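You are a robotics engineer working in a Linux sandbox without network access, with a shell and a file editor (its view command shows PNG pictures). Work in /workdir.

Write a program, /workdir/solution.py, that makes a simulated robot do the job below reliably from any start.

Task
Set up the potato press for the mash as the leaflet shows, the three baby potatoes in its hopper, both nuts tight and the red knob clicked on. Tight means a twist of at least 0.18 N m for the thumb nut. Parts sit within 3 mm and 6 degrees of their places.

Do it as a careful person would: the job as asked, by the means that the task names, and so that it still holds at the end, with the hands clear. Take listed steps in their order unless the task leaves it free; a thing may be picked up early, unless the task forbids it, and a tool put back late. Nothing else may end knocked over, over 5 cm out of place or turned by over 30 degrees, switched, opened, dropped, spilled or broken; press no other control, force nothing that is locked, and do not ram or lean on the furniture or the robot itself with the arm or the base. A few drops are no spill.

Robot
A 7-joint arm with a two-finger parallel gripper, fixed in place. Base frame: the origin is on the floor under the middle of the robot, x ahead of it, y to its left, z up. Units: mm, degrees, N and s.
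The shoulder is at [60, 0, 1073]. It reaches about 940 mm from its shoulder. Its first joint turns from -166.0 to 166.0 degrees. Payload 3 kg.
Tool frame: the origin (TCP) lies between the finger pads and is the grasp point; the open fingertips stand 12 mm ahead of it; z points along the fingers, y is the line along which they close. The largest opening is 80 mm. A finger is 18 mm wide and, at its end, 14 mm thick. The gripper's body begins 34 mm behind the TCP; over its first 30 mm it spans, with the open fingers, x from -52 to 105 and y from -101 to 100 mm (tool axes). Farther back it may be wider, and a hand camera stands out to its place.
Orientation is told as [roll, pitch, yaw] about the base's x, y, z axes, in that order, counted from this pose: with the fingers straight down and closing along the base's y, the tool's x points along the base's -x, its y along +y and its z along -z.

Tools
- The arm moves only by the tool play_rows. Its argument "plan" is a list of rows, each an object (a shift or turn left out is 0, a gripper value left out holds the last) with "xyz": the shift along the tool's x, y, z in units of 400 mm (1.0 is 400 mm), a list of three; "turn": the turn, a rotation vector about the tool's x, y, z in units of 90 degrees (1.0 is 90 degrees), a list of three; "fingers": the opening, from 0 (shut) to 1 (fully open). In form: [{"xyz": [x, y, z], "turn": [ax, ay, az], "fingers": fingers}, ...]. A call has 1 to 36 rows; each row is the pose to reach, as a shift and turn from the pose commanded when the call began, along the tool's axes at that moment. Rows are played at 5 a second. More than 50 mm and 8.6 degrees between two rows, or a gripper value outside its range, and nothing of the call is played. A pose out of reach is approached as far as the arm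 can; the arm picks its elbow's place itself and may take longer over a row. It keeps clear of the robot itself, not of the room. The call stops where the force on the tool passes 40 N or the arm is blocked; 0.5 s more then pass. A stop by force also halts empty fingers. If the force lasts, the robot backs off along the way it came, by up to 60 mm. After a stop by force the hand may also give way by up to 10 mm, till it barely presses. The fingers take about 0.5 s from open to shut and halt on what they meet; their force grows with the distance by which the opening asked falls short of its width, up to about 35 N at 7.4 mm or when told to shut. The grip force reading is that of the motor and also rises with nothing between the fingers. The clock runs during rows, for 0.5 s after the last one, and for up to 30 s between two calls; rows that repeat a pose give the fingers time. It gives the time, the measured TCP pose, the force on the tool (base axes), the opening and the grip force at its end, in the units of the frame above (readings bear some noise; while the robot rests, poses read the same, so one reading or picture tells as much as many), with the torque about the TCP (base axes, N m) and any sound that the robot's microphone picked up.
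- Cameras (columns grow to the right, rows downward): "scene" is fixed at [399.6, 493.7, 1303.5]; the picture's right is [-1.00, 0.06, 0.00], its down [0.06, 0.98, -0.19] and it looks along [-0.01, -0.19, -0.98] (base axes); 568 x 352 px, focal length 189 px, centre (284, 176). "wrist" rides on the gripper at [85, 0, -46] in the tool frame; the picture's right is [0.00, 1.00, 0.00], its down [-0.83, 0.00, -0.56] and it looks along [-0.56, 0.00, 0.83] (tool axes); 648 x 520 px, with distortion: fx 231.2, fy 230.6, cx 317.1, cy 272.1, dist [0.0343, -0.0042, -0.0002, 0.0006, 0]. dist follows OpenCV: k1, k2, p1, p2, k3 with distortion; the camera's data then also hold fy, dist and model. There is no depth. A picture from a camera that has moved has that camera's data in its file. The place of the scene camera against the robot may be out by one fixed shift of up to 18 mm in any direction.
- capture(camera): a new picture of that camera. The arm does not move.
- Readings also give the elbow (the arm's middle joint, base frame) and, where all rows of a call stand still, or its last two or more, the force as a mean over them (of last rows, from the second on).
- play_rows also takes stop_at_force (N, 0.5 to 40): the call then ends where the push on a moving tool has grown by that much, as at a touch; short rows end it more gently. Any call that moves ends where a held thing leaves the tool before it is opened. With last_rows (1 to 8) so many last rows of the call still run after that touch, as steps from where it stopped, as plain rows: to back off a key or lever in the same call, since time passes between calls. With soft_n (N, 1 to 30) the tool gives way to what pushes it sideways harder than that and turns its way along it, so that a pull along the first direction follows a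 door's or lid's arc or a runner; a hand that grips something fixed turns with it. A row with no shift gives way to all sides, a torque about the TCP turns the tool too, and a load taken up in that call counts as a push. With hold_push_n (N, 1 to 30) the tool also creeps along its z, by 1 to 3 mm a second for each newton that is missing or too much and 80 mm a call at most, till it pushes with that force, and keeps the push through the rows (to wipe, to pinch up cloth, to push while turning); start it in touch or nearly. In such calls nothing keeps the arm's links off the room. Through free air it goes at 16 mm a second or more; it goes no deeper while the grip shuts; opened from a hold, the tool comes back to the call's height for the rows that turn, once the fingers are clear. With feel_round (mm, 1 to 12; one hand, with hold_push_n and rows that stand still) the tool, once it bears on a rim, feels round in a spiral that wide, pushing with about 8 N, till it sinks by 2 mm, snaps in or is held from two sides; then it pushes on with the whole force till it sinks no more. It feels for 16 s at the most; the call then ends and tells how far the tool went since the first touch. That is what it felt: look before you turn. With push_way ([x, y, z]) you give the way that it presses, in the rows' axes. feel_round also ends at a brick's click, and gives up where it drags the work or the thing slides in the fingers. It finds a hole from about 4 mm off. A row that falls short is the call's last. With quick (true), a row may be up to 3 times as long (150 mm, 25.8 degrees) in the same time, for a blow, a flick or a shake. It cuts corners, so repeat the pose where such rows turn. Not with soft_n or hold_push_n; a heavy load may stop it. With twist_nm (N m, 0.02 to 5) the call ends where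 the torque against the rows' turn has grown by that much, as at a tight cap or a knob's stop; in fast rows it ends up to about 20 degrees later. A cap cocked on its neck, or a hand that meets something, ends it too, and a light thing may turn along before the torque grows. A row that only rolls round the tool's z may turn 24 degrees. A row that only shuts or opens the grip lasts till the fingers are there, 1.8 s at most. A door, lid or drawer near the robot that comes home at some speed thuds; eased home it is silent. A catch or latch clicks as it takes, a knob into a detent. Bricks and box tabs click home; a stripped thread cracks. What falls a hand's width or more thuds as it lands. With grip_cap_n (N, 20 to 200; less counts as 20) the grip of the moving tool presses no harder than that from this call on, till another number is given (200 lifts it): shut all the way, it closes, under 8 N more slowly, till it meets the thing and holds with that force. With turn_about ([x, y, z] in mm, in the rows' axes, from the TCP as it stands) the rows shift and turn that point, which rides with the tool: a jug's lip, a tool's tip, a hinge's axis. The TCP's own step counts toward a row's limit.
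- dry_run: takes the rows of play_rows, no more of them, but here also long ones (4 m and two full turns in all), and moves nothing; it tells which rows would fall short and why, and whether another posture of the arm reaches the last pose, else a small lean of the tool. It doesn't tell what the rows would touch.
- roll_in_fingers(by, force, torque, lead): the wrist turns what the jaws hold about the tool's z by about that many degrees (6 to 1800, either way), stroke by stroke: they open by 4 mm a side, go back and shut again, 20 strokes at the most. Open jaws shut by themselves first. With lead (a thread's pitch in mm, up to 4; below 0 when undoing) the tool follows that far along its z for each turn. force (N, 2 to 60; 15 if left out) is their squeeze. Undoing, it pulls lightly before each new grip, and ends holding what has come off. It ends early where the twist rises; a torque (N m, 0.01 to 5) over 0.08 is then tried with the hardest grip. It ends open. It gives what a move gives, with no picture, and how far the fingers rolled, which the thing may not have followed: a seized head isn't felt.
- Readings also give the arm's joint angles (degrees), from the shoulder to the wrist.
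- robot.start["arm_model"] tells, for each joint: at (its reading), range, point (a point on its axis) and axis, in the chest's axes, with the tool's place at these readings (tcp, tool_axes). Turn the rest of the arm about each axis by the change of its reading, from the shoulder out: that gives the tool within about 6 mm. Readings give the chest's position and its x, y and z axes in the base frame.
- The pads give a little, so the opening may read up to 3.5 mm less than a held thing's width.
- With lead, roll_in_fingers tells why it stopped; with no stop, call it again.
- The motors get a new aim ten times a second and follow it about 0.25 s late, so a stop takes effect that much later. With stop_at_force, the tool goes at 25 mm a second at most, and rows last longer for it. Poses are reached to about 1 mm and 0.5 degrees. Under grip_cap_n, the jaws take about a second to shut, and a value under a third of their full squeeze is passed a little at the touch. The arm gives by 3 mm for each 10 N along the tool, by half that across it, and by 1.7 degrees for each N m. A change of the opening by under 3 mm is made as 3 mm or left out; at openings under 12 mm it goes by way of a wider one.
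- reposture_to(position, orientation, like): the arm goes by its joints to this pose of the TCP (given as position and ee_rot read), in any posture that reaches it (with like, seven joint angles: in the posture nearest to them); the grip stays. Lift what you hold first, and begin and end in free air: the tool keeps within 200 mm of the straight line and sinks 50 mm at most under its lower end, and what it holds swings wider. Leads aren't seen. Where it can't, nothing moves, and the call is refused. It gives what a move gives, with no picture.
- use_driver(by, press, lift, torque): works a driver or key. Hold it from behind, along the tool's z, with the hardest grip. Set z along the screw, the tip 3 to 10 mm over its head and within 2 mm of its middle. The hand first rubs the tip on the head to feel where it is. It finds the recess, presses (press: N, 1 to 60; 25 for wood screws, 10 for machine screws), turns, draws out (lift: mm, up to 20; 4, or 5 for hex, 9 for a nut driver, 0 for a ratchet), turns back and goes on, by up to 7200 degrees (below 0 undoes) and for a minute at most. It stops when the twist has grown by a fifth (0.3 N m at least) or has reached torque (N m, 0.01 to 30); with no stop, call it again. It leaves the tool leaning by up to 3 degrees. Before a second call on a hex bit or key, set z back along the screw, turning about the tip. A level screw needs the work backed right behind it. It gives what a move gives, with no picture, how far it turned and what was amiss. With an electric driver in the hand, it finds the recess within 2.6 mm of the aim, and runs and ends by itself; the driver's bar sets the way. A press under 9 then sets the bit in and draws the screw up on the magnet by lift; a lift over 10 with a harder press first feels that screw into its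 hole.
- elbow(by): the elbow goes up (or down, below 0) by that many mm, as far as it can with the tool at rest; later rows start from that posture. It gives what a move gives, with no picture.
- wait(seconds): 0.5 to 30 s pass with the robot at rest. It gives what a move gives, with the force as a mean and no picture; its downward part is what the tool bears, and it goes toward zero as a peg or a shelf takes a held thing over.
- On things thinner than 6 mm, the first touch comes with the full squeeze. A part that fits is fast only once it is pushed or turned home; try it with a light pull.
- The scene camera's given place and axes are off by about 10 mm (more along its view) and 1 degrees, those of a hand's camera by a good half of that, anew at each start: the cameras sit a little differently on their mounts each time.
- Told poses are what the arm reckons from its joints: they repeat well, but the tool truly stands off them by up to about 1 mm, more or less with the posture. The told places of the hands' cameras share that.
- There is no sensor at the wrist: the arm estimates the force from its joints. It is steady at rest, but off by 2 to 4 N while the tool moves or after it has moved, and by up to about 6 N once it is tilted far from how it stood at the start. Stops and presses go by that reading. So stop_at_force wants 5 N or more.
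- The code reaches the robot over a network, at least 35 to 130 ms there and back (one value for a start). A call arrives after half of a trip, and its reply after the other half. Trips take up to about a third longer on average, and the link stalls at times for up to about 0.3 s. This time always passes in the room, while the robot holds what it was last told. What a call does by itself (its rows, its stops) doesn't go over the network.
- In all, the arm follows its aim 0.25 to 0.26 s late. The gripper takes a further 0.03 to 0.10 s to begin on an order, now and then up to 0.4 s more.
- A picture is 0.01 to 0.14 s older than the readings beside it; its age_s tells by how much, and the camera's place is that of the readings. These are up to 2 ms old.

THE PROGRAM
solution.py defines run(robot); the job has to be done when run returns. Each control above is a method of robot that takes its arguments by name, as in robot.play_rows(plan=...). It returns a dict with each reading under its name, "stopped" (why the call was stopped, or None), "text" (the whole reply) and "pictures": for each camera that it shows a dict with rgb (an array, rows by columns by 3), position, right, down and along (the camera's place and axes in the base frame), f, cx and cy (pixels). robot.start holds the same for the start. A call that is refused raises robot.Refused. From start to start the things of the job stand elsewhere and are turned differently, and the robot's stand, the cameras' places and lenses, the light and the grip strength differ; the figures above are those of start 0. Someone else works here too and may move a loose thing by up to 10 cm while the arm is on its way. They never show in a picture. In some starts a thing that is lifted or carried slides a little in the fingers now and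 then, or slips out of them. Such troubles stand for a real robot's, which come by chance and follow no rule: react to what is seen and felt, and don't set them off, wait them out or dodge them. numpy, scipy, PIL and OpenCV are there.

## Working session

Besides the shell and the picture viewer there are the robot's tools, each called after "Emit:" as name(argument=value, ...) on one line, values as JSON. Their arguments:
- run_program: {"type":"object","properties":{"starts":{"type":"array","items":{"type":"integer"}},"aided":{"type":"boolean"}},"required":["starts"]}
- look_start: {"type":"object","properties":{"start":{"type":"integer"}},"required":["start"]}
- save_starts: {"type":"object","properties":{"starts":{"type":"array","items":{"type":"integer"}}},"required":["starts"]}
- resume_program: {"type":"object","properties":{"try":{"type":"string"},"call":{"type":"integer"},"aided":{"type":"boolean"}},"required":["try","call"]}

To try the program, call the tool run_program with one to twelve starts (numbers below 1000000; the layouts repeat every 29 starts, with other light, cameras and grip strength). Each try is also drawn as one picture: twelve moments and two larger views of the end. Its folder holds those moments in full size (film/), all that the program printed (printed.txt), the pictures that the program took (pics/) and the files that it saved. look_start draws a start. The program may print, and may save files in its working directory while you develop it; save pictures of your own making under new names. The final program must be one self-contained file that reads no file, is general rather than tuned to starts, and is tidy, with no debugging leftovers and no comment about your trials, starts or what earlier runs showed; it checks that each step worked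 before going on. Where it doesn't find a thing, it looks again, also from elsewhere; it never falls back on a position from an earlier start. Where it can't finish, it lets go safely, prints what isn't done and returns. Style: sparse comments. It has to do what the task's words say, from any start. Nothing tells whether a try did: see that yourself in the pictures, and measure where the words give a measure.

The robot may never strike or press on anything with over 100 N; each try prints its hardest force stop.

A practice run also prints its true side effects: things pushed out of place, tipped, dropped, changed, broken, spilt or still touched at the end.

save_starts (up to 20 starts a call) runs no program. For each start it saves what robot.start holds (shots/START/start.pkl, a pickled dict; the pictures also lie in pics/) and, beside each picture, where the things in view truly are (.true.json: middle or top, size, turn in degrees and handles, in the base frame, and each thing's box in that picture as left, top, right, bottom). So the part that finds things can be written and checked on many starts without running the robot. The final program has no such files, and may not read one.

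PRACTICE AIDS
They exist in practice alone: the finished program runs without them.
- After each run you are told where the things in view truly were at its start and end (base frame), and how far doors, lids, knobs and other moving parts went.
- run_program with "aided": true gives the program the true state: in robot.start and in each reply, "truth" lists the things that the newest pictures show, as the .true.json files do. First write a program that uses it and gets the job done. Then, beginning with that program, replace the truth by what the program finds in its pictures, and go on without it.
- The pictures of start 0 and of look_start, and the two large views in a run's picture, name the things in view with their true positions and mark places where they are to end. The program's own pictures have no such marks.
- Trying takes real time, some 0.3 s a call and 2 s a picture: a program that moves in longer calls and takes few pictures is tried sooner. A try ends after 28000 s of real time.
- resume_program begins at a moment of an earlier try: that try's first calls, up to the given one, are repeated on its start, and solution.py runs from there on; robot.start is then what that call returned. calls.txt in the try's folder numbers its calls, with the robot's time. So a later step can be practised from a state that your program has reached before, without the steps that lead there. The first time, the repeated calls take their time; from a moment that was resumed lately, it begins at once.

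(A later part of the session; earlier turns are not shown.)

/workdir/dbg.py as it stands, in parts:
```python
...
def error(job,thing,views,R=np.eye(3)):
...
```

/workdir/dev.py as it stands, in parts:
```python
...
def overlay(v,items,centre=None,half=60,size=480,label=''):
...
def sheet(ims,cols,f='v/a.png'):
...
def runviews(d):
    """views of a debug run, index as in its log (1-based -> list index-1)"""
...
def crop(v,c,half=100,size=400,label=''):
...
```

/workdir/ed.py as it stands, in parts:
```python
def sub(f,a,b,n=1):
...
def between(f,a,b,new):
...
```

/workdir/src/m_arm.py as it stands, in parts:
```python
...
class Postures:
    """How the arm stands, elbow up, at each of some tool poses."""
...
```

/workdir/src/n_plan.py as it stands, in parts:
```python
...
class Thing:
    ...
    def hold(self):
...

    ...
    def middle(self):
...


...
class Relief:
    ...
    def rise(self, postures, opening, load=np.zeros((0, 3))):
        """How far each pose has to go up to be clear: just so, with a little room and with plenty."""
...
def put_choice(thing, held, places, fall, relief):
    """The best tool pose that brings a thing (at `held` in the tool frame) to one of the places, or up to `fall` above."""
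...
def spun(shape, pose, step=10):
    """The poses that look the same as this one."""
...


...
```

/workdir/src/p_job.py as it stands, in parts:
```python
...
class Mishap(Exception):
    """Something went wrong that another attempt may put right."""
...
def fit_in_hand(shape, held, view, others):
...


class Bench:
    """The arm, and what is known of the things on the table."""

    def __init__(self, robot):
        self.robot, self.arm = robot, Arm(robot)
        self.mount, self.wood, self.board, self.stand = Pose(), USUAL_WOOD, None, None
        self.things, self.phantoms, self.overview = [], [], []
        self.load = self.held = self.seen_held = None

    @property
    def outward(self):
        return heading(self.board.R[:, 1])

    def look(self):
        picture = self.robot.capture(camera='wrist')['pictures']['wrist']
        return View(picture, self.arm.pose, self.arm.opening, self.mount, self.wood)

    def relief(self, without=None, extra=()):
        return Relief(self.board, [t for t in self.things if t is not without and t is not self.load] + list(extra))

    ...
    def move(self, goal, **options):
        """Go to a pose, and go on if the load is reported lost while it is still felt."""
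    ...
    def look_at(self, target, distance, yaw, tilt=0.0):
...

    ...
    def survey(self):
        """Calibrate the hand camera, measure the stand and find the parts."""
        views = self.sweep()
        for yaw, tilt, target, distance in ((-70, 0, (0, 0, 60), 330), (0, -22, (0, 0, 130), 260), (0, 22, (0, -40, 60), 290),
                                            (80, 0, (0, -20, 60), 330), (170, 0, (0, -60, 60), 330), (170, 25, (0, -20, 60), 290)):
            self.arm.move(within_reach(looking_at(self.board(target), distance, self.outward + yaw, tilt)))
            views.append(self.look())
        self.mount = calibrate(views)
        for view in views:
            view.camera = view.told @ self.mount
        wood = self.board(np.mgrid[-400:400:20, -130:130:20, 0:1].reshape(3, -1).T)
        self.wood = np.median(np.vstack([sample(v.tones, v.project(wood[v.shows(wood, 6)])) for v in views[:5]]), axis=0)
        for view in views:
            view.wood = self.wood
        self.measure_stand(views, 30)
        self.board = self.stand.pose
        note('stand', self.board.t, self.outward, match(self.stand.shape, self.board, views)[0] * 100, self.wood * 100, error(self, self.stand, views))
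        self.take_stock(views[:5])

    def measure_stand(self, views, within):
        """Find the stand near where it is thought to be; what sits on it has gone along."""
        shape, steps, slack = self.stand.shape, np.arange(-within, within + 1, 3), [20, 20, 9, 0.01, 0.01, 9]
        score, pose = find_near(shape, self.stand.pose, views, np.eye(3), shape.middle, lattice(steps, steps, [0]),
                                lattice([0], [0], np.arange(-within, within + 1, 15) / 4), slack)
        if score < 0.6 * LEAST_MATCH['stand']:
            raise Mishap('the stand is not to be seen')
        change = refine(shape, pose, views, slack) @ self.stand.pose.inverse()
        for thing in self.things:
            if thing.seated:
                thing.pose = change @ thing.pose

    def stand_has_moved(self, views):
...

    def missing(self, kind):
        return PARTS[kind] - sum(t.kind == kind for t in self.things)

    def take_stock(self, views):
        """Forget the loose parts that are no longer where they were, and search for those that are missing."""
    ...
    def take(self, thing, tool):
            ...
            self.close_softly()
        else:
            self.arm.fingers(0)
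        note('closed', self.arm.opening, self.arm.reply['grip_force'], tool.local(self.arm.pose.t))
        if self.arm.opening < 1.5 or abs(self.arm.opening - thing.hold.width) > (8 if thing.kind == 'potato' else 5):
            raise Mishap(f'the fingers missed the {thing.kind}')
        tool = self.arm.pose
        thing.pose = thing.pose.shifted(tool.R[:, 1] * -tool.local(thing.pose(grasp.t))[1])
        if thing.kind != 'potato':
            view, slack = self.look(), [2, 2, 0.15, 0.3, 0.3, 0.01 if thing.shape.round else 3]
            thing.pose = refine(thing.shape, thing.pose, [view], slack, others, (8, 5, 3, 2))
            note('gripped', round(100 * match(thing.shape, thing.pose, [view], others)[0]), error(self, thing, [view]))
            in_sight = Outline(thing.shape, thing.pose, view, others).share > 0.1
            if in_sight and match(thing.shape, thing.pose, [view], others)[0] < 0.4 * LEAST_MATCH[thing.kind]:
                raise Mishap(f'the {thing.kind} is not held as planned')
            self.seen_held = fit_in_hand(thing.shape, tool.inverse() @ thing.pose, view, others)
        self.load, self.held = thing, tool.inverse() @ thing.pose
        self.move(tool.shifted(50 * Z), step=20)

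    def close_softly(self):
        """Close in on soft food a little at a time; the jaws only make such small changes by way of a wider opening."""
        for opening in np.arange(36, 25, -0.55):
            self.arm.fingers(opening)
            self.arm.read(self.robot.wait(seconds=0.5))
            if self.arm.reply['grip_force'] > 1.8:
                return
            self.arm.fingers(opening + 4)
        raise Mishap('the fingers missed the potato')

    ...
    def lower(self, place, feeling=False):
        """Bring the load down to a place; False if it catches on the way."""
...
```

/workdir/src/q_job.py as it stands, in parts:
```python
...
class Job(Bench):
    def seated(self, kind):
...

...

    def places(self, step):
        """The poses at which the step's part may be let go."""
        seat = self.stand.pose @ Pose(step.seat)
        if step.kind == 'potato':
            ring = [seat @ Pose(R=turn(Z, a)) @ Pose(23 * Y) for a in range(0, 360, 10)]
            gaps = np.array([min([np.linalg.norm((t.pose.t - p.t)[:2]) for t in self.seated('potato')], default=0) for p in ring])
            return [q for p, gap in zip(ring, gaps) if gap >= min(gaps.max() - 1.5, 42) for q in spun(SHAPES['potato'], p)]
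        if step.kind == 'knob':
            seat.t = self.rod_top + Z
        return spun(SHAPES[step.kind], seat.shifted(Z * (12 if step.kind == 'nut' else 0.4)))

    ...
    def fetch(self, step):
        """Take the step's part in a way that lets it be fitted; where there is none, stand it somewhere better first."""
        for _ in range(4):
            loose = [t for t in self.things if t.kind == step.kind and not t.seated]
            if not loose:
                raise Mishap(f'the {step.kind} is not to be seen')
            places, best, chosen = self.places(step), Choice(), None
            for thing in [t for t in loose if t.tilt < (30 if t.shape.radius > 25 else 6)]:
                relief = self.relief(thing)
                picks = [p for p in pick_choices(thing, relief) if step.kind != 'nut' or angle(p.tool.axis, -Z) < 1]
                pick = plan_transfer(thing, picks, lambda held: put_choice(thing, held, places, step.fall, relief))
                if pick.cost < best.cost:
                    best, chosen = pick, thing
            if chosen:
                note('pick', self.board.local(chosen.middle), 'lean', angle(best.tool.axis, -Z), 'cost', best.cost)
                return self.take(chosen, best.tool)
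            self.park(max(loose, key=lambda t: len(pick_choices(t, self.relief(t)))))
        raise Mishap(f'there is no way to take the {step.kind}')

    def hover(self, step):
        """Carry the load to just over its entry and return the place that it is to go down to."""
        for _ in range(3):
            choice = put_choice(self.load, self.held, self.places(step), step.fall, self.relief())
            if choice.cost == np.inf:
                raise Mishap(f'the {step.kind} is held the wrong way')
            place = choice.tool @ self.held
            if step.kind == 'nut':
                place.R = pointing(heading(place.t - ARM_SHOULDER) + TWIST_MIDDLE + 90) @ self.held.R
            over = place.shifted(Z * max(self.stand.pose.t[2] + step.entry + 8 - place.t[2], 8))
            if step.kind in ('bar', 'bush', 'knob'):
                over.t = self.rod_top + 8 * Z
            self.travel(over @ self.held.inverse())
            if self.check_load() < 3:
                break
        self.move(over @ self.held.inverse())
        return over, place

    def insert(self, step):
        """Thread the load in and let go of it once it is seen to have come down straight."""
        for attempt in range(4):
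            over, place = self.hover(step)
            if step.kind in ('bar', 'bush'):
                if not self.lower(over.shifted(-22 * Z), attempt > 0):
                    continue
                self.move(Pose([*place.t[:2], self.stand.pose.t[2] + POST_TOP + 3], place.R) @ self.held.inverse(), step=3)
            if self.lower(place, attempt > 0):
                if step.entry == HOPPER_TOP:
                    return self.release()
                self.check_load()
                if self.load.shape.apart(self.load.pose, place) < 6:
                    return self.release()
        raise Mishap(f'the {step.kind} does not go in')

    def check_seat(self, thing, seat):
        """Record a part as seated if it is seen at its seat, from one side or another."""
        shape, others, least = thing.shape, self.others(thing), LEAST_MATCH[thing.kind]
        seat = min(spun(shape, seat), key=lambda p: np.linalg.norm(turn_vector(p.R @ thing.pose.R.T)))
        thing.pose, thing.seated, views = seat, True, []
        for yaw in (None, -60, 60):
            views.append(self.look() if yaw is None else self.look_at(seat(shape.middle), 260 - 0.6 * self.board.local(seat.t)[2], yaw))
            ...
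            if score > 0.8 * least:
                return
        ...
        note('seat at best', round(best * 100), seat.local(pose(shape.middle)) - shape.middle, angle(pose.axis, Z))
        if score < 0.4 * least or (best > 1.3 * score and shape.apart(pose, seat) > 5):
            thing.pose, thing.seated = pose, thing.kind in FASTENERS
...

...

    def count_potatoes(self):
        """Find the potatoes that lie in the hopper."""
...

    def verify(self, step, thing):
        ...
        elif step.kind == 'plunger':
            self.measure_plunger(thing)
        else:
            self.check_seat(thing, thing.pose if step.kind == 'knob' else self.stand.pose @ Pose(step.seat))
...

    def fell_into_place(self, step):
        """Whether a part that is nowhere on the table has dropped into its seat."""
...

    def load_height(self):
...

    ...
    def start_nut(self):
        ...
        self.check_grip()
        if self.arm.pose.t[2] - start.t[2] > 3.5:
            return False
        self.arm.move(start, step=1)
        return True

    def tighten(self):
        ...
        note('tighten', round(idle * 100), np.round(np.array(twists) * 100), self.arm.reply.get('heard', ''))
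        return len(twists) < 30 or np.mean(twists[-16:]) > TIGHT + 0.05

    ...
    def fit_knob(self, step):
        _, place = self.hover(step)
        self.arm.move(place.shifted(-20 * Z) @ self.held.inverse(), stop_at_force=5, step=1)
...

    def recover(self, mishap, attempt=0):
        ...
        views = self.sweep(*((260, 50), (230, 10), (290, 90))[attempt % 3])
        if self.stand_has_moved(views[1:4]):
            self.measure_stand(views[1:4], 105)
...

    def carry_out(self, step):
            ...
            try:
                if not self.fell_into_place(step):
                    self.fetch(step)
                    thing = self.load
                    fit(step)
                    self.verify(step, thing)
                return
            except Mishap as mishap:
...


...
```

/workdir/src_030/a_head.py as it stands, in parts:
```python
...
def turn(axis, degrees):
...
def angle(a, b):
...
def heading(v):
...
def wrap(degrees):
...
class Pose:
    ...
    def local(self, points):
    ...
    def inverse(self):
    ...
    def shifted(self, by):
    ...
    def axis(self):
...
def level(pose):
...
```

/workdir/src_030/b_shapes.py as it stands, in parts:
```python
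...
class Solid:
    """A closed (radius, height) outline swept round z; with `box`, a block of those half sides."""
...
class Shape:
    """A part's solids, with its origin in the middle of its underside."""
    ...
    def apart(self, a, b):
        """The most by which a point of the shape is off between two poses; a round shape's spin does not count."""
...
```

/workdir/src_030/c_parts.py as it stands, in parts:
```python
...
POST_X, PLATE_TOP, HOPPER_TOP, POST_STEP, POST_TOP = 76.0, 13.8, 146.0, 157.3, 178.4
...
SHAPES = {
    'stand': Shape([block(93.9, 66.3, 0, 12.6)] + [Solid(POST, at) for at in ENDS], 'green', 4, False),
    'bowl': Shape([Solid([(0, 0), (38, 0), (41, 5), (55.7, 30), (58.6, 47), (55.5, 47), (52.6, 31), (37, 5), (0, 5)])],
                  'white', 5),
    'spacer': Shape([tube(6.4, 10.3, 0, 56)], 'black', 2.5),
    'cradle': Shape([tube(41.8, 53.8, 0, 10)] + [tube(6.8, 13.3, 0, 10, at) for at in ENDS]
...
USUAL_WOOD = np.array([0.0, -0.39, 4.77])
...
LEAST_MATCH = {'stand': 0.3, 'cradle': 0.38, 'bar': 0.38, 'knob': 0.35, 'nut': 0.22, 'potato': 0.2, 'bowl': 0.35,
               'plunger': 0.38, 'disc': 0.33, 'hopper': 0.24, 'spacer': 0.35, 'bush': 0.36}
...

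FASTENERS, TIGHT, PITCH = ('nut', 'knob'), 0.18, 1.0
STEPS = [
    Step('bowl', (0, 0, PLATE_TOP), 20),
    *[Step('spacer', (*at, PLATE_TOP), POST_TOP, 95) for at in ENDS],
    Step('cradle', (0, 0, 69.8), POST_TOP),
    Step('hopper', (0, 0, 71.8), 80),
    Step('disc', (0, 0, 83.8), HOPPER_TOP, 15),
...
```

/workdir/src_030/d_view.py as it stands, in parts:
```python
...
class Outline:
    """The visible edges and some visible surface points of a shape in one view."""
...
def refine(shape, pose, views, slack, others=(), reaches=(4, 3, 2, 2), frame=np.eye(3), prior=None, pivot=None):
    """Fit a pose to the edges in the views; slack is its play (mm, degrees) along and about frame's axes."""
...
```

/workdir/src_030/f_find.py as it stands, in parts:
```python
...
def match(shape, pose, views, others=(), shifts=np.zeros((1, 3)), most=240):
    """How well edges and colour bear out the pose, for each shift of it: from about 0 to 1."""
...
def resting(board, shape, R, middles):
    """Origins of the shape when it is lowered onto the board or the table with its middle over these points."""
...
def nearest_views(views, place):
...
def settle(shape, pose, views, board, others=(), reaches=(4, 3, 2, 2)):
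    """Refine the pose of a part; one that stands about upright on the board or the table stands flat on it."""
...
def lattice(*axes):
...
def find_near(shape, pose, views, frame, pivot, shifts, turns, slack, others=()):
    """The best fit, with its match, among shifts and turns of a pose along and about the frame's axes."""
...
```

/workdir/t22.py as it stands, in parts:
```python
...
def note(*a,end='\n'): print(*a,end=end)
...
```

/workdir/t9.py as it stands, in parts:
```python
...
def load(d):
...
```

View /workdir/runs/032_start139/film.png

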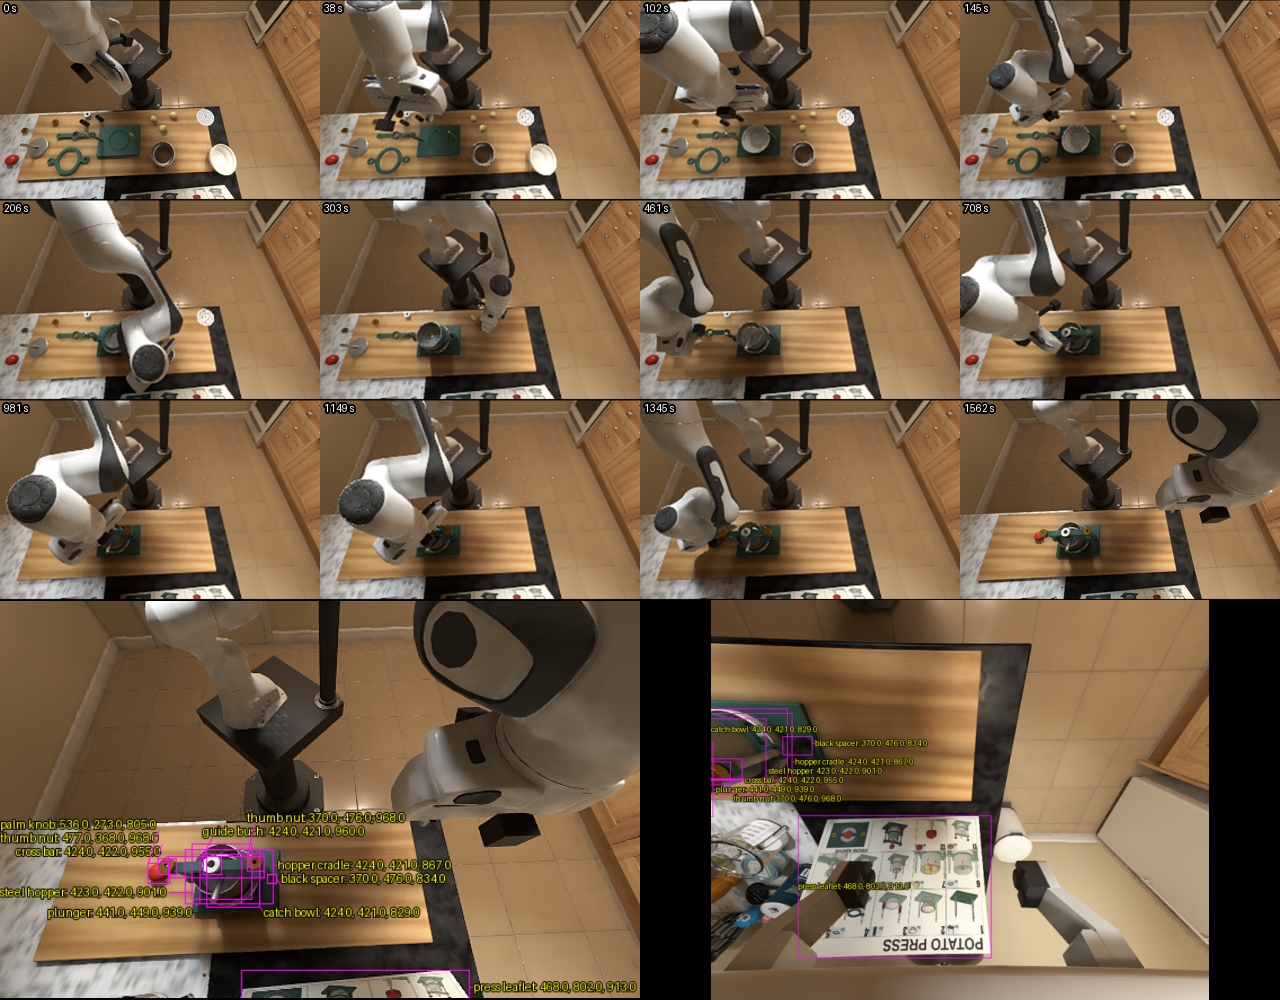

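```bash
cd /workdir && grep -E "^\[(7[0-9]|8[0-9]|9[0-6]|10[0-5])\]" runs/032_start136/log.txt | grep -E "found|relook|gripped|closed" | cut -c1-140; cat > t27.py <<'E'
from dev import *
V=runviews('runs/032_start136')
ims=[]
def both(th,views,v):
    sh=th.shape; oth=[(t.shape,t.pose) for t in v.things if t is not th and np.linalg.norm(t.middle-th.middle)>1]
    a=settle(sh,th.pose,views,v.board,oth); R=turn(X,180); b=Pose(resting(v.board,sh,R,th.middle[None])[0],R)
    b=refine(sh,b,views,[9,9,0.2,0.01,0.01,0.01],oth,(5,4,3,2))
    return a,b,round(match(sh,a,views,oth)[0]*100),round(match(sh,b,views,oth)[0]*100)
for i,sw in ((78,range(73,78)),(89,range(84,89)),(93,range(84,89)),(103,range(98,103))):
    v=V[i]; th=min([t for t in v.things if t.kind=='nut' and not t.seated],key=lambda t:np.linalg.norm(t.middle-v.tool.t))
    a,b,sa,sb=both(th,[v],v); near=nearest_views([V[k] for k in sw],th.middle)
    print(i,'close',sa,sb,'sweep',both(th,near,v)[2:])
    ims+=[overlay(v,[(th.shape,a)],half=50,size=300,label=f'{i} up {sa}'),overlay(v,[(th.shape,b)],half=50,size=300,label=f'{i} down {sb}'),crop(v,th.middle,50,300),crop(near[0],th.middle,25,300)]
sheet(ims,4)
E
python t27.py
```

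```text
[71] relook 70 [ 0.4 -0.5  0. ] ERR [-0.2 -0.9 -0.8] t0
[71] closed 26.0 31.1 [-0.1 -0.  -0.8]
[72] gripped 56 ERR [ 0.5 -0.9 -0.8] t0
[77] found nut 46 [358.5 -85.6   7. ] 0.0 ERR [ 0.  -0.6 -0.9] t180
[78] relook 55 [ 0.3 -3.5  0. ] ERR [-0.3  3.  -0.9] t180
[78] closed 25.2 30.2 [-0.1  0.6 -0.5]
[79] gripped 18 ERR [-1.5  5.3 -0.9] t180
[89] relook 71 [-0.  -0.6  0. ] ERR [ 0.3 -0.6 -0.8] t0
[89] closed 25.8 31.3 [-0.5  0.5  0.3]
[90] gripped 55 ERR [ 0.4 -0.7 -0.8] t0
[93] relook 62 [-0.3 -1.4  0. ] ERR [ 1.1  0.3 -0.9] t180
[93] closed 25.2 30.8 [-0.1 -0.2 -0.3]
[94] gripped 33 ERR [ 1.4  3.3 -0.9] t179
[103] relook 48 [ 1.8 -1.5  0. ] ERR [ 0.2  1.6 -0.9] t180
[103] closed 25.3 31.0 [0.1 0.6 0.7]
[104] gripped 25 ERR [ 0.1  3.  -0.9] t180
78 close 44 55 sweep (46, 49)
89 close 71 53 sweep (72, 46)
93 close 62 58 sweep (50, 55)
103 close 48 48 sweep (37, 41)
```

View /workdir/v/a.png

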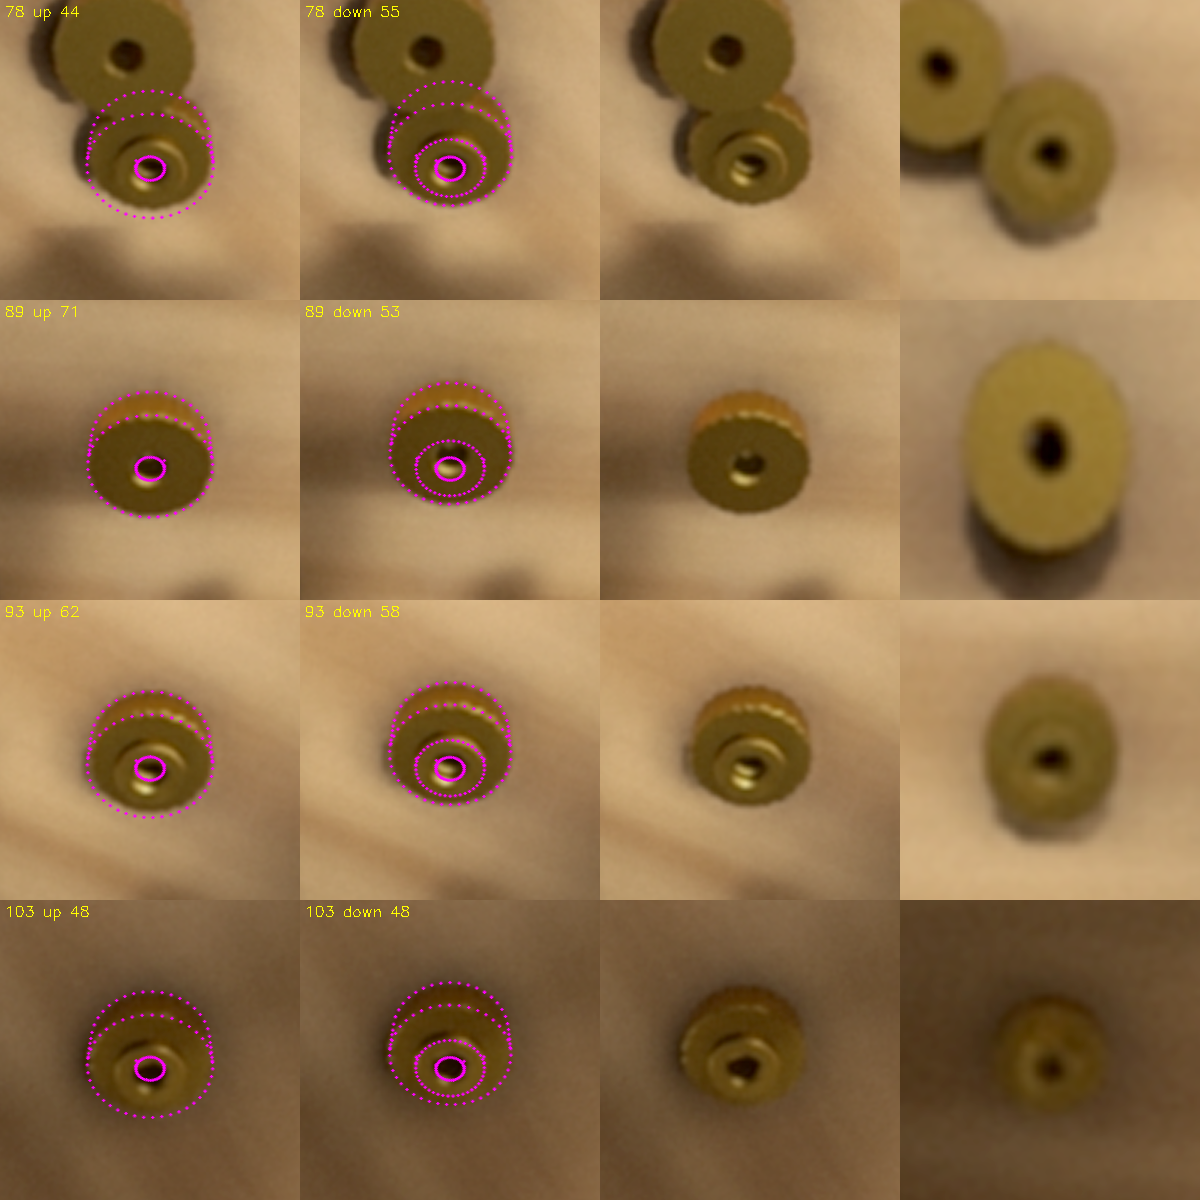

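```bash
cd /workdir && cat > t28.py <<'E'
from dev import *
import re
from multiprocessing import Pool
def both(th,views,v):
    sh=th.shape; oth=[(t.shape,t.pose) for t in v.things if t is not th and np.linalg.norm(t.middle-th.middle)>1 and np.linalg.norm(t.middle-th.middle)<200]
    out=[]
    for p in (th.pose, th.pose@sh.flip):
        b=refine(sh,p,views,[9,9,0.5,0.01,0.01,0.01],oth,(6,4,3,2))
        out.append(match(sh,b,views,oth)[0])
    return out
def one(d):
    V=runviews(d); res=[]
    for l in open(d+'/log.txt'):
        m=re.match(r'\[(\d+)\] relook (\d+).* t(\d+)',l)
        if m and int(m[2])>20 and int(m[1])<len(V):
            i=int(m[1]); v=V[i]
            c=[t for t in V[i+1].things if not t.seated]
            th=min(c,key=lambda t:np.linalg.norm(t.middle[:2]-V[i+1].tool.t[:2]))
            if th.kind not in('nut','bush','knob') or np.linalg.norm(th.middle-V[i+1].tool.t)>20 or th.tilt>6: continue
            th=min([t for t in v.things if t.kind==th.kind],key=lambda t:np.linalg.norm(t.middle-th.middle))
            sw=[k for k in range(1,i) if V.meta[k-1]['load'] is None and abs(V.meta[k-1]['tool'][0][2]-1052)<35 and V.meta[k-1]['tool'][1][2,2]<-0.999][-5:]
            near=nearest_views([V[k] for k in sw],th.middle)
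            a=both(th,[v],v); b=both(th,near,v)
            res.append((th.kind,int(m[3]),round(a[1]/a[0],2),round(b[1]/max(b[0],1e-3),2),d[-8:],i))
    return res
with Pool(4) as p: R=sum(p.map(one,sorted(glob.glob('runs/030_*')+glob.glob('runs/032_*'))),[])
for k in ('nut','bush','knob'):
    r=[x for x in R if x[0]==k and x[1]<20]
    print(k,len(r),'close',np.sort([x[2] for x in r])[-8:],'sweep',np.sort([x[3] for x in r])[-8:],'sum',np.sort([(x[2]+x[3])/2 for x in r])[-8:])
print([x for x in R if x[1]>20])
E
nproc; time python t28.py
```

```text
2
nut 54 close [0.78 0.78 0.79 0.79 0.8  0.83 0.85 0.89] sweep [0.84 0.84 0.85 0.85 0.87 0.87 0.88 0.98] sum [0.8  0.81 0.81 0.82 0.83 0.83 0.87 0.89]
bush 25 close [0.34 0.35 0.35 0.36 0.4  0.41 0.45 0.5 ] sweep [0.47 0.48 0.5  0.51 0.51 0.53 0.59 0.74] sum [0.41 0.41 0.42 0.43 0.45 0.45 0.49 0.59]
knob 30 close [0.37 0.37 0.37 0.37 0.39 0.39 0.43 0.66] sweep [0.49 0.51 0.51 0.52 0.52 0.53 0.68 0.7 ] sum [0.42 0.43 0.45 0.45 0.45 0.45 0.49 0.52]
[('nut', 180, np.float64(1.02), np.float64(1.05), 'start136', 78), ('nut', 180, np.float64(0.96), np.float64(0.94), 'start136', 93), ('nut', 180, np.float64(1.09), np.float64(1.1), 'start136', 103)]
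real	3m6.103s
user	5m53.847s
sys	0m8.752s
```

```bash
cd /workdir && cat > t29.py <<'E'
from dev import *
import re
from multiprocessing import Pool
STEM=Shape([Solid([(0,0),(7.3,0),(7.3,4.4),(0,4.4)])],'brass',1.5)
def one(d):
    V=runviews(d); res=[]
    for l in open(d+'/log.txt'):
        m=re.match(r'\[(\d+)\] relook (\d+).* t(\d+)',l)
        if m and int(m[2])>20 and int(m[1])<len(V):
            i=int(m[1]); M=V.meta[i]; 
            c=[t for t in M['things'] if not t[2]]
            k=min(c,key=lambda t:np.linalg.norm(t[1][0][:2]-M['tool'][0][:2]))
            if k[0]!='nut' or np.linalg.norm(k[1][0]-M['tool'][0])>26 or k[1][1][2,2]<0.99: continue
            v=V[i]
            th=min([t for t in v.things if t.kind=='nut'],key=lambda t:np.linalg.norm(t.pose.t-k[1][0]))
            sh=th.shape; oth=[(t.shape,t.pose) for t in v.things if t is not th and np.linalg.norm(t.middle-th.middle)<200]
            p=refine(sh,th.pose@sh.flip,[v],[9,9,0.5,0.01,0.01,0.01],oth,(6,4,3,2))
            sh_=lattice(*[np.arange(-1.5,1.6,.5)]*2,[0])
            res.append((int(m[3]),round(match(STEM,p,[v],oth,sh_).max(),2),round(match(STEM,p,[v],oth)[0],2),d[-8:],i))
    return res
with Pool(2) as p: R=sum(p.map(one,sorted(glob.glob('runs/030_*')+glob.glob('runs/032_*'))),[])
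r=[x for x in R if x[0]<20]
print(len(r),np.sort([x[1] for x in r])[-12:],np.sort([x[2] for x in r])[-12:])
print([x for x in R if x[0]>20])
print([t for t in runviews('runs/032_start136')[89].truth if 'nut' in t['name']])
E
time python t29.py
```

```text
54 [0.25 0.26 0.26 0.26 0.26 0.27 0.27 0.27 0.27 0.28 0.28 0.29] [0.12 0.13 0.13 0.14 0.14 0.14 0.14 0.14 0.15 0.16 0.16 0.22]
[(180, np.float64(0.47), np.float64(0.35), 'start136', 78), (180, np.float64(0.42), np.float64(0.35), 'start136', 93), (180, np.float64(0.3), np.float64(0.26), 'start136', 103)]
[{'name': 'thumb nut', 'centre': [571.0, 246.0, 799.0], 'size': [27.0, 27.0, 14.0], 'yaw': 149.0, 'tilt': 180, 'foot_top_z': [792.0, 806.0]}, {'name': 'thumb nut', 'centre': [656.0, 47.0, 799.0], 'size': [27.0, 27.0, 14.0], 'yaw': -46.0, 'tilt': 0, 'foot_top_z': [792.0, 806.0]}]
real	0m5.445s
user	0m8.537s
sys	0m0.686s
```

```bash
cd /workdir && cat > t30.py <<'E'
from dev import *
import re
from multiprocessing import Pool
def one(d):
    V=runviews(d); res=[]
    for l in open(d+'/log.txt'):
        m=re.match(r'\[(\d+)\] gripped (\d+).* t(\d+)',l)
        if m:
            i=int(m[1]); M=V.meta[i-1]; 
            c=[t for t in M['things'] if not t[2]]
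            k=min(c,key=lambda t:np.linalg.norm(t[1][0][:2]-M['tool'][0][:2]))
            if k[0] not in ('nut','bush','knob') or np.linalg.norm(k[1][0]-M['tool'][0])>30 or k[1][1][2,2]<0.99: continue
            v=V[i]
            th=min([t for t in v.things if t.kind==k[0]],key=lambda t:np.linalg.norm(t.pose.t-k[1][0]))
            sh=th.shape; oth=[(t.shape,t.pose) for t in v.things if t is not th and np.linalg.norm(t.middle-th.middle)<200]
            s=[match(sh,refine(sh,p,[v],[2,2,0.15,0.3,0.3,0.01],oth,(8,5,3,2)),[v],oth)[0] for p in (th.pose,th.pose@sh.flip)]
            res.append((k[0],int(m[3]),round(float(s[1]/s[0]),2),round(float(s[0]),2),round(float(s[1]),2),d[-8:],i))
    return res
with Pool(2) as p: R=sum(p.map(one,sorted(glob.glob('runs/030_*')+glob.glob('runs/032_*'))),[])
for k in ('nut','bush','knob'):
    r=[x for x in R if x[1]<20 and x[0]==k]
    print(k,len(r),np.sort([x[2] for x in r])[-12:])
print([x for x in R if x[1]>20])
E
time python t30.py
```

```text
nut 54 [0.39 0.4  0.41 0.41 0.43 0.43 0.43 0.44 0.44 0.45 0.47 0.49]
bush 25 [0.26 0.26 0.26 0.26 0.28 0.28 0.29 0.29 0.32 0.33 0.33 0.42]
knob 30 [0.21 0.21 0.22 0.22 0.22 0.22 0.23 0.23 0.23 0.23 0.24 0.35]
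[('nut', 180, 1.55, 0.18, 0.28, 'start136', 79), ('nut', 179, 1.6, 0.33, 0.53, 'start136', 94), ('nut', 180, 1.69, 0.25, 0.41, 'start136', 104)]
real	0m9.124s
user	0m15.569s
sys	0m0.685s
```

```bash
cd /workdir && grep -E "^\[(3[4-7])\]" runs/032_start135/log.txt | cut -c1-150 | grep -v elbow; grep -E "^\[(5[4-7])\]" runs/032_start140/log.txt | cut -c1-150| grep -v elbow; cat > t31.py <<'E'
from dev import *
class B(Job):
    def __init__(s): s.phantoms=[]; s.load=None
for d,i,kind in (('runs/032_start135',37,'cradle'),('runs/032_start140',57,'bar')):
    v=runviews(d)[i]; b=B(); b.board=v.board; b.things=v.things; b.stand=b.things[0]; b.load=v.load; b.held=v.held
    step=[s for s in STEPS if s.kind==kind][0]
    tools=[p@b.held.inverse() for p in b.places(step)]; P=Postures(tools)
    print(kind,'rise',b.relief().rise(P,b.load.hold.width+8),'fine',P.fine,'twist',P.twist,'stretch',P.stretch,'lean',P.lean,'held',b.held.t)
E
python t31.py
```

```text
[34] found cradle 74 [231.2  49.3   4.8] 0.0 ERR [-0.8  0.4 -0.6] t0
[34] ===== cradle t 185.6
[34] pick [231.2  49.3   4.8] lean 5.0 cost 2.1
[35] relook 72 [-0.5 -0.1  0.1] ERR [-0.3  0.4 -0.7] t0
[35] closed 13.6 28.7 [-0.5 -0.1 -0.1]
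[36] gripped 59 ERR [ 0.1  1.  -0.7] t0
[36] MISHAP the cradle is held the wrong way at [198.6  13.6  64.3] {'stopped': None, 'mean force': [0.57, 0.37, -0.8], 'moment': [-0.2, 0.09, -0.07],
[36] parking cradle [-340.   60.   -0.] 0.0 lean 4.9
[37] in hand 32 [37] 31 [37] 33 [37] [-0.3 -0.1  0.3] [-0.1 -0.1 -0.3] 13.6 [37] ERR [-0.6 -0.6  0.9] t0
[37] down 0.0  
[54] plunger 61 [  0.1   0.  208. ] 0.1 ERR [0.1 0.3 1.5] t0
[54] ===== bar t 480.0
[54] pick [205.  -32.2   5.7] lean 0.0 cost 0.3
[55] relook 68 [-0.2  0.1  0. ] ERR [ 0.  -0.3 -0.2] t0
[55] closed 17.6 27.0 [ 0.2 -0.4  0.5]
[56] gripped 59 ERR [ 0.3 -0.5 -0.2] t0
[56] MISHAP the bar is held the wrong way at [242.8 -31.7  63.6] {'stopped': None, 'mean force': [-2.74, -1.17, -2.33], 'moment': [0.14, -0.27, -0.07]
[56] parking bar [-240.   20.    0.] 0.0 lean 0.2
[57] in hand 52 [57] 52 [57] 52 [57] [ 0.1 -0.6 -0. ] [0.1 0.  0.1] 17.6 [57] ERR [-0.4  0.   0.1] t0
[57] down 0.1  
cradle rise [[52.99 52.99]
 [55.57 55.57]
 [56.05 56.05]] fine [False  True] twist [179.46  -0.61] stretch [514.79 425.26] lean [4.94 4.94] held [  1.32 -46.45  14.42]
bar rise [[3.45 3.45]
 [3.46 3.47]
 [6.42 6.42]] fine [ True  True] twist [-143.4    44.35] stretch [482.17 478.54] lean [0.18 0.19] held [-38.6    0.54  13.51]
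```

```bash
cd /workdir && python - <<'E'
from ed import *
# --- stand tracking
sub('p_job.py',"self.mount, self.wood, self.board, self.stand = Pose(), USUAL_WOOD, None, None",
 "self.mount, self.wood = Pose(), USUAL_WOOD\n        self.board = self.stand = self.seen_stand = None")
between('p_job.py',"        change = refine(shape, pose, views, slack) @","    def missing(",'''        self.shift_stand(refine(shape, pose, views, slack) @ self.stand.pose.inverse())

    def shift_stand(self, change):
        for thing in self.things:
            if thing.seated:
                thing.pose = change @ thing.pose
        if self.seen_stand:
            self.seen_stand = change @ self.seen_stand

    def stand_is_at(self, pose, views):
        return match(self.stand.shape, pose, views, self.others(self.stand))[0] > 0.6 * LEAST_MATCH['stand']

    def follow_stand(self):
        """Follow the stand if it has been nudged; it is always seen from the same place, so the camera's errors cancel."""
        views = [self.look_at(self.stand.middle, 260, 0)]
        pose = refine(self.stand.shape, self.seen_stand or self.stand.pose, views, [3, 3, 0.01, 0.01, 0.01, 2],
                      self.others(self.stand), (6, 4, 3, 2, 2))
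        if not self.stand_is_at(pose, views):
            raise Mishap('the stand has moved')
        self.seen_stand = self.seen_stand or pose
        self.shift_stand(pose @ self.seen_stand.inverse())
        note('follow', round(100 * match(self.stand.shape, pose, views, self.others(self.stand))[0]), self.board.local(self.stand.pose.t), 10 * wrap(heading(self.stand.pose.R[:, 1]) - self.outward), error(self, self.stand, views))

''')
sub('p_job.py',"""        self.take_stock(views[:5])
""","""        self.follow_stand()
        self.take_stock(views[:5])
""")
sub('p_job.py',"""        \"\"\"Find the stand near where it is thought to be; what sits on it has gone along.\"\"\"""","""        \"\"\"Find the stand near where it is thought to be.\"\"\"""")
sub('q_job.py',"if self.stand_has_moved(views[1:4]):","if not self.stand_is_at(self.stand.pose, views[1:4]):")
# --- upside down
between('p_job.py',"        if thing.kind != 'potato':\n            view, slack","        self.load, self.held = thing, tool.inverse()",'''        if thing.kind != 'potato':
            self.inspect_grip(thing)
''')
sub('p_job.py','''    def close_softly(self):''','''    def inspect_grip(self, thing):
        """See how a part stands between the shut fingers; from here a small one shows which way up it is."""
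        view, shape, others = self.look(), thing.shape, self.others(thing)
        slack = [2, 2, 0.15, 0.3, 0.3, 0.01 if shape.round else 3]
        starts = [thing.pose, thing.pose @ shape.flip] if thing.kind in EASILY_UPSET else [thing.pose]
        poses = [refine(shape, start, [view], slack, others, (8, 5, 3, 2)) for start in starts]
        scores = [match(shape, pose, [view], others)[0] for pose in poses]
        thing.pose = poses[np.argmax(scores)]
        note('gripped', *[round(100 * s) for s in scores], error(self, thing, [view]))
        in_sight = Outline(shape, thing.pose, view, others).share > 0.1
        if np.argmax(scores) or (in_sight and scores[0] < 0.4 * LEAST_MATCH[thing.kind]):
            raise Mishap(f'the {thing.kind} is not held as planned')
        self.seen_held = fit_in_hand(shape, view.tool.inverse() @ thing.pose, view, others)

    def close_softly(self):''')
sub('c_parts.py',"FASTENERS, TIGHT, PITCH = ('nut', 'knob'), 0.18, 1.0","FASTENERS, ON_ROD, EASILY_UPSET = ('nut', 'knob'), ('bar', 'bush', 'knob'), ('bush', 'nut', 'knob')\nTIGHT, PITCH = 0.18, 1.0")
# --- rod
between('q_job.py',"    @property\n    def rod_top","    def places(",'''    def on_rod(self, above=0.0):
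        """The point in line with the plunger's rod that lies so much higher than its end."""
        plunger, = self.seated('plunger')
        return plunger.pose(Z * (plunger.shape.height + above / plunger.pose.axis[2]))

''')
between('q_job.py',"            gaps = np.array([min([np.linalg.norm((t.pose.t - p.t)[:2])","        return spun(SHAPES[step.kind], seat.shifted(",'''            # They go a third of the way round from each other, or the plunger would tip over on them.
            gaps = [min([np.linalg.norm((t.pose.t - p.t)[:2]) for t in self.seated('potato')], default=0) for p in ring]
            errors = abs(np.array(gaps) - 40)
            return [q for p, error in zip(ring, errors) if error < errors.min() + 1.5 for q in spun(SHAPES['potato'], p)]
        if step.kind == 'knob':
            seat.t = self.on_rod(1)
'''.replace('errors','misfits').replace('error','misfit'))
sub('q_job.py',"put_choice(thing, held, places, step.fall, relief))","put_choice(thing, held, places, step.fall - 1.2, relief))")
sub('q_job.py',"""            if step.kind in ('bar', 'bush', 'knob'):
                over.t = self.rod_top + 8 * Z""","""            if step.kind in ON_ROD:
                over.t = self.on_rod(8)""")
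between('q_job.py',"            over, place = self.hover(step)\n            if step.kind in ('bar', 'bush'):","            if self.lower(place, attempt > 0):",'''            place = self.hover(step)
            if step.kind in ON_ROD:
                over_posts = self.stand.pose.t[2] + POST_TOP + 3
                depth = min(14, self.on_rod()[2] - over_posts)
                if not self.lower(Pose(self.on_rod(5 - depth) - 5 * Z, place.R), attempt > 0):
                    continue
                self.move(Pose([*place.t[:2], over_posts], place.R) @ self.held.inverse(), step=3)
''')
sub('q_job.py',"        return over, place\n","        return place\n")
sub('q_job.py',"_, place = self.hover(step)","place = self.hover(step)")
between('q_job.py',"        if score < 0.4 * least or (best > 1.3","    def count_potatoes",'''        off = np.linalg.norm(pose(shape.middle) - seat(shape.middle)) if thing.kind in FASTENERS else shape.apart(pose, seat)
        if not (best > 0.8 * least and off < 5) and (score < 0.4 * least or best > 1.3 * score):
            thing.pose, thing.seated = pose, thing.kind in FASTENERS
            raise Mishap(f'the {thing.kind} does not sit')

    def measure_plunger(self):
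        """Find how the plunger rests on the potatoes, for its rod has to go through what follows."""
        thing = next(t for t in self.things if t.kind == 'plunger')
        views = [self.look_at(self.stand.pose((0, 0, 195)), 150, yaw) for yaw in (-45, 45)]
        others, heights = self.others(thing), lattice([0], [0], np.arange(-6, 20, 2))
        for reach in (8, 40):
            tilts = np.arange(-reach, reach + 1, 4)
            score, pose = find_near(thing.shape, level(thing.pose), views, np.eye(3), np.zeros(3), heights,
                                    lattice(tilts, tilts, [0]), [2, 2, 4, 3, 3, 0.01], others)
            if score > 1.3 * LEAST_MATCH['plunger']:
                break
        note('plunger', round(100 * score), reach, self.stand.pose.local(pose((0, 0, 92))), angle(pose.axis, Z), error(self, Thing('plunger', pose), views))
        if score < 0.7 * LEAST_MATCH['plunger']:
            raise Mishap('the plunger is not in the hopper')
        thing.pose, thing.seated = pose, True

''')
between('q_job.py',"            self.measure_plunger(thing)\n","    def fell_into_place",'''            self.measure_plunger()
        else:
            self.check_seat(thing, thing.pose if step.kind == 'knob' else self.stand.pose @ Pose(step.seat))
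        if step.kind == 'bowl':
            thing.seated = False
            self.follow_stand()
            thing.seated = True
        if step.kind == 'bar':
            self.measure_plunger()
            if np.linalg.norm(self.on_rod(thing.middle[2] - self.on_rod()[2]) - thing.middle) > 11:
                thing.seated = False
                raise Mishap('the rod does not pass through the bar')

''')
sub('q_job.py',"""                if not self.fell_into_place(step):
                    self.fetch(step)""","""                if not self.fell_into_place(step):
                    if step.kind in ('spacer', 'cradle', 'hopper', 'bar', 'nut'):
                        self.follow_stand()
                    if step.kind == 'knob' or (step.kind in ON_ROD and attempt):
                        self.measure_plunger()
                    self.fetch(step)""")
# --- nut
sub('q_job.py',"        if self.arm.pose.t[2] - start.t[2] > 3.5:\n            return False\n        self.arm.move(start, step=1)\n        return True",
"        if self.arm.pose.t[2] - start.t[2] > 3.5:\n            return False\n        self.arm.move(start, step=1)\n        return self.load_height() > POST_TOP - 8")
sub('q_job.py',"        return len(twists) < 30 or np.mean(twists[-16:]) > TIGHT + 0.05",
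"        # A weak grip rides over the knurl before that, and then the peaks of the twist count.\n        return len(twists) < 30 or ndimage.uniform_filter1d(twists, 5)[2:-6].max() > TIGHT + 0.04")
E
grep -h "nut turned" runs/03[02]_*/log.txt | awk '{print $4}' | sort -n | tr '\n' ' '; echo; grep -h "tighten" runs/03[02]_*/log.txt | awk '{print NF-3}' | sort -n | tr '\n' ' '; sed -n 1,60p src/q_job.py
```

```text
168.5 172.9 173.4 173.5 173.6 173.8 173.8 173.9 173.9 173.9 173.9 173.9 173.9 174.0 174.0 174.0 174.1 174.1 174.1 174.1 174.1 174.2 174.2 174.2 174.2 174.3 174.3 174.3 174.3 174.3 174.4 174.4 174.4 174.5 174.5 174.5 174.5 174.5 174.6 174.6 174.6 174.6 174.6 174.6 174.7 174.7 175.2 
6 6 6 6 6 6 6 7 7 7 7 8 8 8 9 9 9 10 10 10 10 11 11 11 11 11 11 11 11 11 12 12 12 12 12 13 13 13 15 15 16 16 19 20 22 30 30 30 30 30 31 31 31 31 31 31 31 31 31 # ---------------------------------------------------------------- the job

class Job(Bench):
    def seated(self, kind):
        return [t for t in self.things if t.kind == kind and t.seated]

    def on_rod(self, above=0.0):
        """The point in line with the plunger's rod that lies so much higher than its end."""
        plunger, = self.seated('plunger')
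        return plunger.pose(Z * (plunger.shape.height + above / plunger.pose.axis[2]))

    def places(self, step):
        """The poses at which the step's part may be let go."""
        seat = self.stand.pose @ Pose(step.seat)
        if step.kind == 'potato':
            ring = [seat @ Pose(R=turn(Z, a)) @ Pose(23 * Y) for a in range(0, 360, 10)]
            # They go a third of the way round from each other, or the plunger would tip over on them.
            gaps = [min([np.linalg.norm((t.pose.t - p.t)[:2]) for t in self.seated('potato')], default=0) for p in ring]
            misfits = abs(np.array(gaps) - 40)
            return [q for p, misfit in zip(ring, misfits) if misfit < misfits.min() + 1.5 for q in spun(SHAPES['potato'], p)]
        if step.kind == 'knob':
            seat.t = self.on_rod(1)
        return spun(SHAPES[step.kind], seat.shifted(Z * (12 if step.kind == 'nut' else 0.4)))

    def in_the_way(self, thing):
        """Whether the growing press would put a loose part out of the hand's reach before its turn has come."""
        if thing.seated or np.linalg.norm(self.stand.pose.local(thing.middle)[:2]) > 170:
            return False
        before = STEPS[:max(k for k, step in enumerate(STEPS) if step.kind == thing.kind)]
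        still_loose = [t for t in self.things if t is not thing and all(step.kind != t.kind for step in before)]
        picks = pick_choices(thing, Relief(self.board, still_loose + self.finished(before)))
        return not picks or picks[0].cost > 1.2

    def clear_the_way(self):
        for attempt in range(4):
            try:
                for thing in list(filter(self.in_the_way, self.things)):
                    note('===== clear', thing.kind)
                    self.park(thing)
                return
            except Mishap as mishap:
                self.recover(mishap, attempt)

    def fetch(self, step):
        """Take the step's part in a way that lets it be fitted; where there is none, stand it somewhere better first."""
        for _ in range(4):
            loose = [t for t in self.things if t.kind == step.kind and not t.seated]
            if not loose:
                raise Mishap(f'the {step.kind} is not to be seen')
            places, best, chosen = self.places(step), Choice(), None
            for thing in [t for t in loose if t.tilt < (30 if t.shape.radius > 25 else 6)]:
                relief = self.relief(thing)
                picks = [p for p in pick_choices(thing, relief) if step.kind != 'nut' or angle(p.tool.axis, -Z) < 1]
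                pick = plan_transfer(thing, picks, lambda held: put_choice(thing, held, places, step.fall - 1.2, relief))
                if pick.cost < best.cost:
                    best, chosen = pick, thing
            if chosen:
                note('pick', self.board.local(chosen.middle), 'lean', angle(best.tool.axis, -Z), 'cost', best.cost)
                return self.take(chosen, best.tool)
            self.park(max(loose, key=lambda t: len(pick_choices(t, self.relief(t)))))
```

```bash
cd /workdir && cat > t32.py <<'E'
from dev import *
import dev
dev.note=lambda *a,**k: print('   ',*a)
def error(job,thing,views):
    t=[t for v in views for t in v.truth if t['name']=='plunger'][0]; return t['centre']-thing.middle,t['tilt'],t['size']
dev.error=error
class B(Job):
    def __init__(s): s.phantoms=[]; s.load=None
    def look_at(s,*a): return s.q.pop(0)
ims=[]
for d,i in (('runs/032_start139',52),('runs/032_start121',53)):
    V=runviews(d); v=V[i]; b=B(); b.board=v.board; b.things=v.things; b.stand=b.things[0]; b.q=[V[i],V[i+1]]
    t=time.time(); b.measure_plunger(); print(time.time()-t)
    th=b.seated('plunger')[0]
    ims+=[overlay(V[k],[(th.shape,th.pose)],half=130,size=400) for k in (i,i+1)]
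sheet(ims,4)
E
python t32.py
```

```text
    plunger 61 40 [-10.6   57.29 188.8 ] 37.58390320005684 (array([-1.12, -1.24, -1.24]), 37, [84.0, 84.0, 92.0])
5.415089130401611
    plunger 62 8 [ -0.68   1.35 207.23] 0.31925793090230525 (array([-1.48,  0.09,  2.77]), 0, [84.0, 84.0, 92.0])
0.6471965312957764
```

View /workdir/v/a.png

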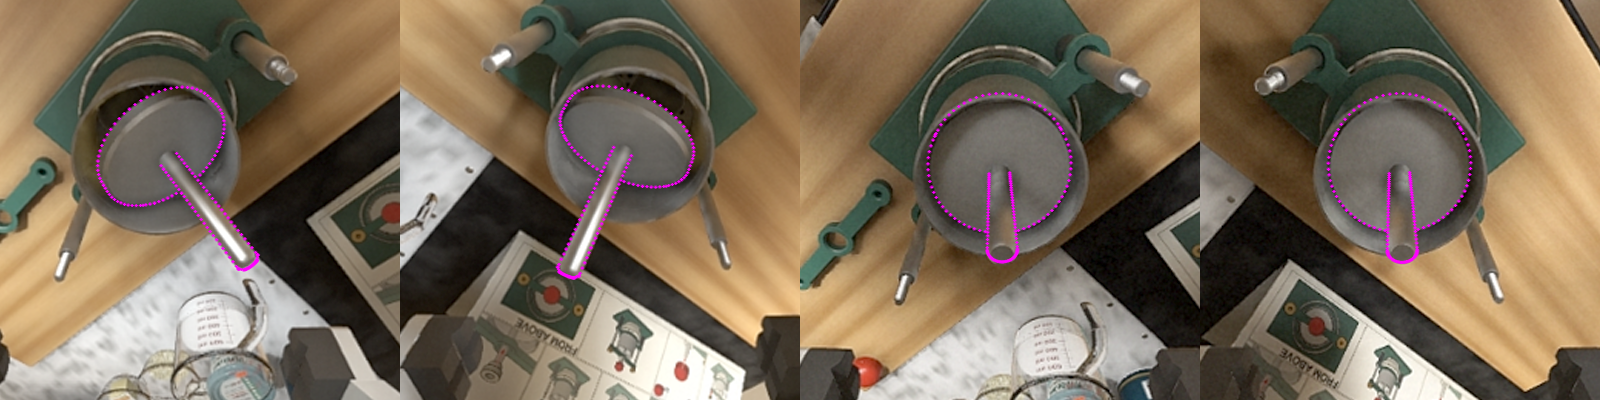

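```bash
cd /workdir && cat x4.py | head -40; grep -n capture runs/032_start139/calls.txt | sed -n '51,54p'; grep -n capture runs/032_start136/calls.txt | sed -n '77,78p;92,93p'; head -3 runs/032_start139/calls.txt
```

```text
def run(robot):
    job=Job(robot); restore(job,ST); arm=job.arm; S=job.stand.pose
    get=lambda k,seated=False:[t for t in job.things if t.kind==k and t.seated==seated][0]
    m=[]
    for i in range(8): arm.read(robot.wait(seconds=.5 if i<5 else 3)); m.append(arm.reply['moment'][2])
    note(str(m))
    get('nut').pose=S@Pose((76,0,169)); get('nut').seated=True
    arm.move(arm.pose.shifted(50*Z))
    pl=get('plunger',True); vs=[]; out=heading(job.board.R[:,1])
    for yaw,tilt in ((45,0),(-45,0)):
        job.travel(looking_at(S((0,0,195)),150,out+yaw,tilt),80); vs.append(job.look())
    pl.pose=refine(pl.shape,pl.pose,vs,[2,2,4,3,3,.01],job.others(pl),(8,6,4,3,2,2)); note('plunger',S.local(pl.middle),pl.pose.axis@S.R*57,S.local(pl.pose((0,0,92))),true(job,vs[-1],'plunger'))
    th=get('knob'); top=pl.pose((0,0,92)); seat=Pose(top+2*Z,S.R)
    c=plan_transfer(th,[seat@Pose(R=turn(Z,a)) for a in range(0,360,10)],3,job.relief(th)); note('lean',Postures([c.tool]).lean)
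    job.take(th,c); tool=job.put(th,c.hold,seat,210,3)
    def rep(s):
        v=job.look(); note(s,S.local((arm.pose@job.held).t),arm.force,arm.opening,arm.reply.get('heard'),(arm.reply['stopped'] or '')[:50],true(job,v,'knob'),true(job,v,'plunger'))
    rep('above')
    arm.move(tool.shifted(Z*-25),stop_at_force=5,step=1); rep('touch')
    save_state(job,'knob on')
    for f in (8,12,16,20,25,30):
        arm.read(robot.play_rows(plan=[{}]*8,hold_push_n=f,push_way=(-Z@arm.pose.R).tolist())); rep(f)
        if arm.reply.get('heard'): break
275:275 433.1 s capture
282:282 445.9 s capture
284:284 449.6 s capture
287:287 455.7 s capture
377:377 598.8 s capture
382:382 609.3 s capture
471:471 867.3 s capture
474:474 871.4 s capture
1 2.6 s play_rows
2 2.6 s capture
3 6.7 s play_rows
```

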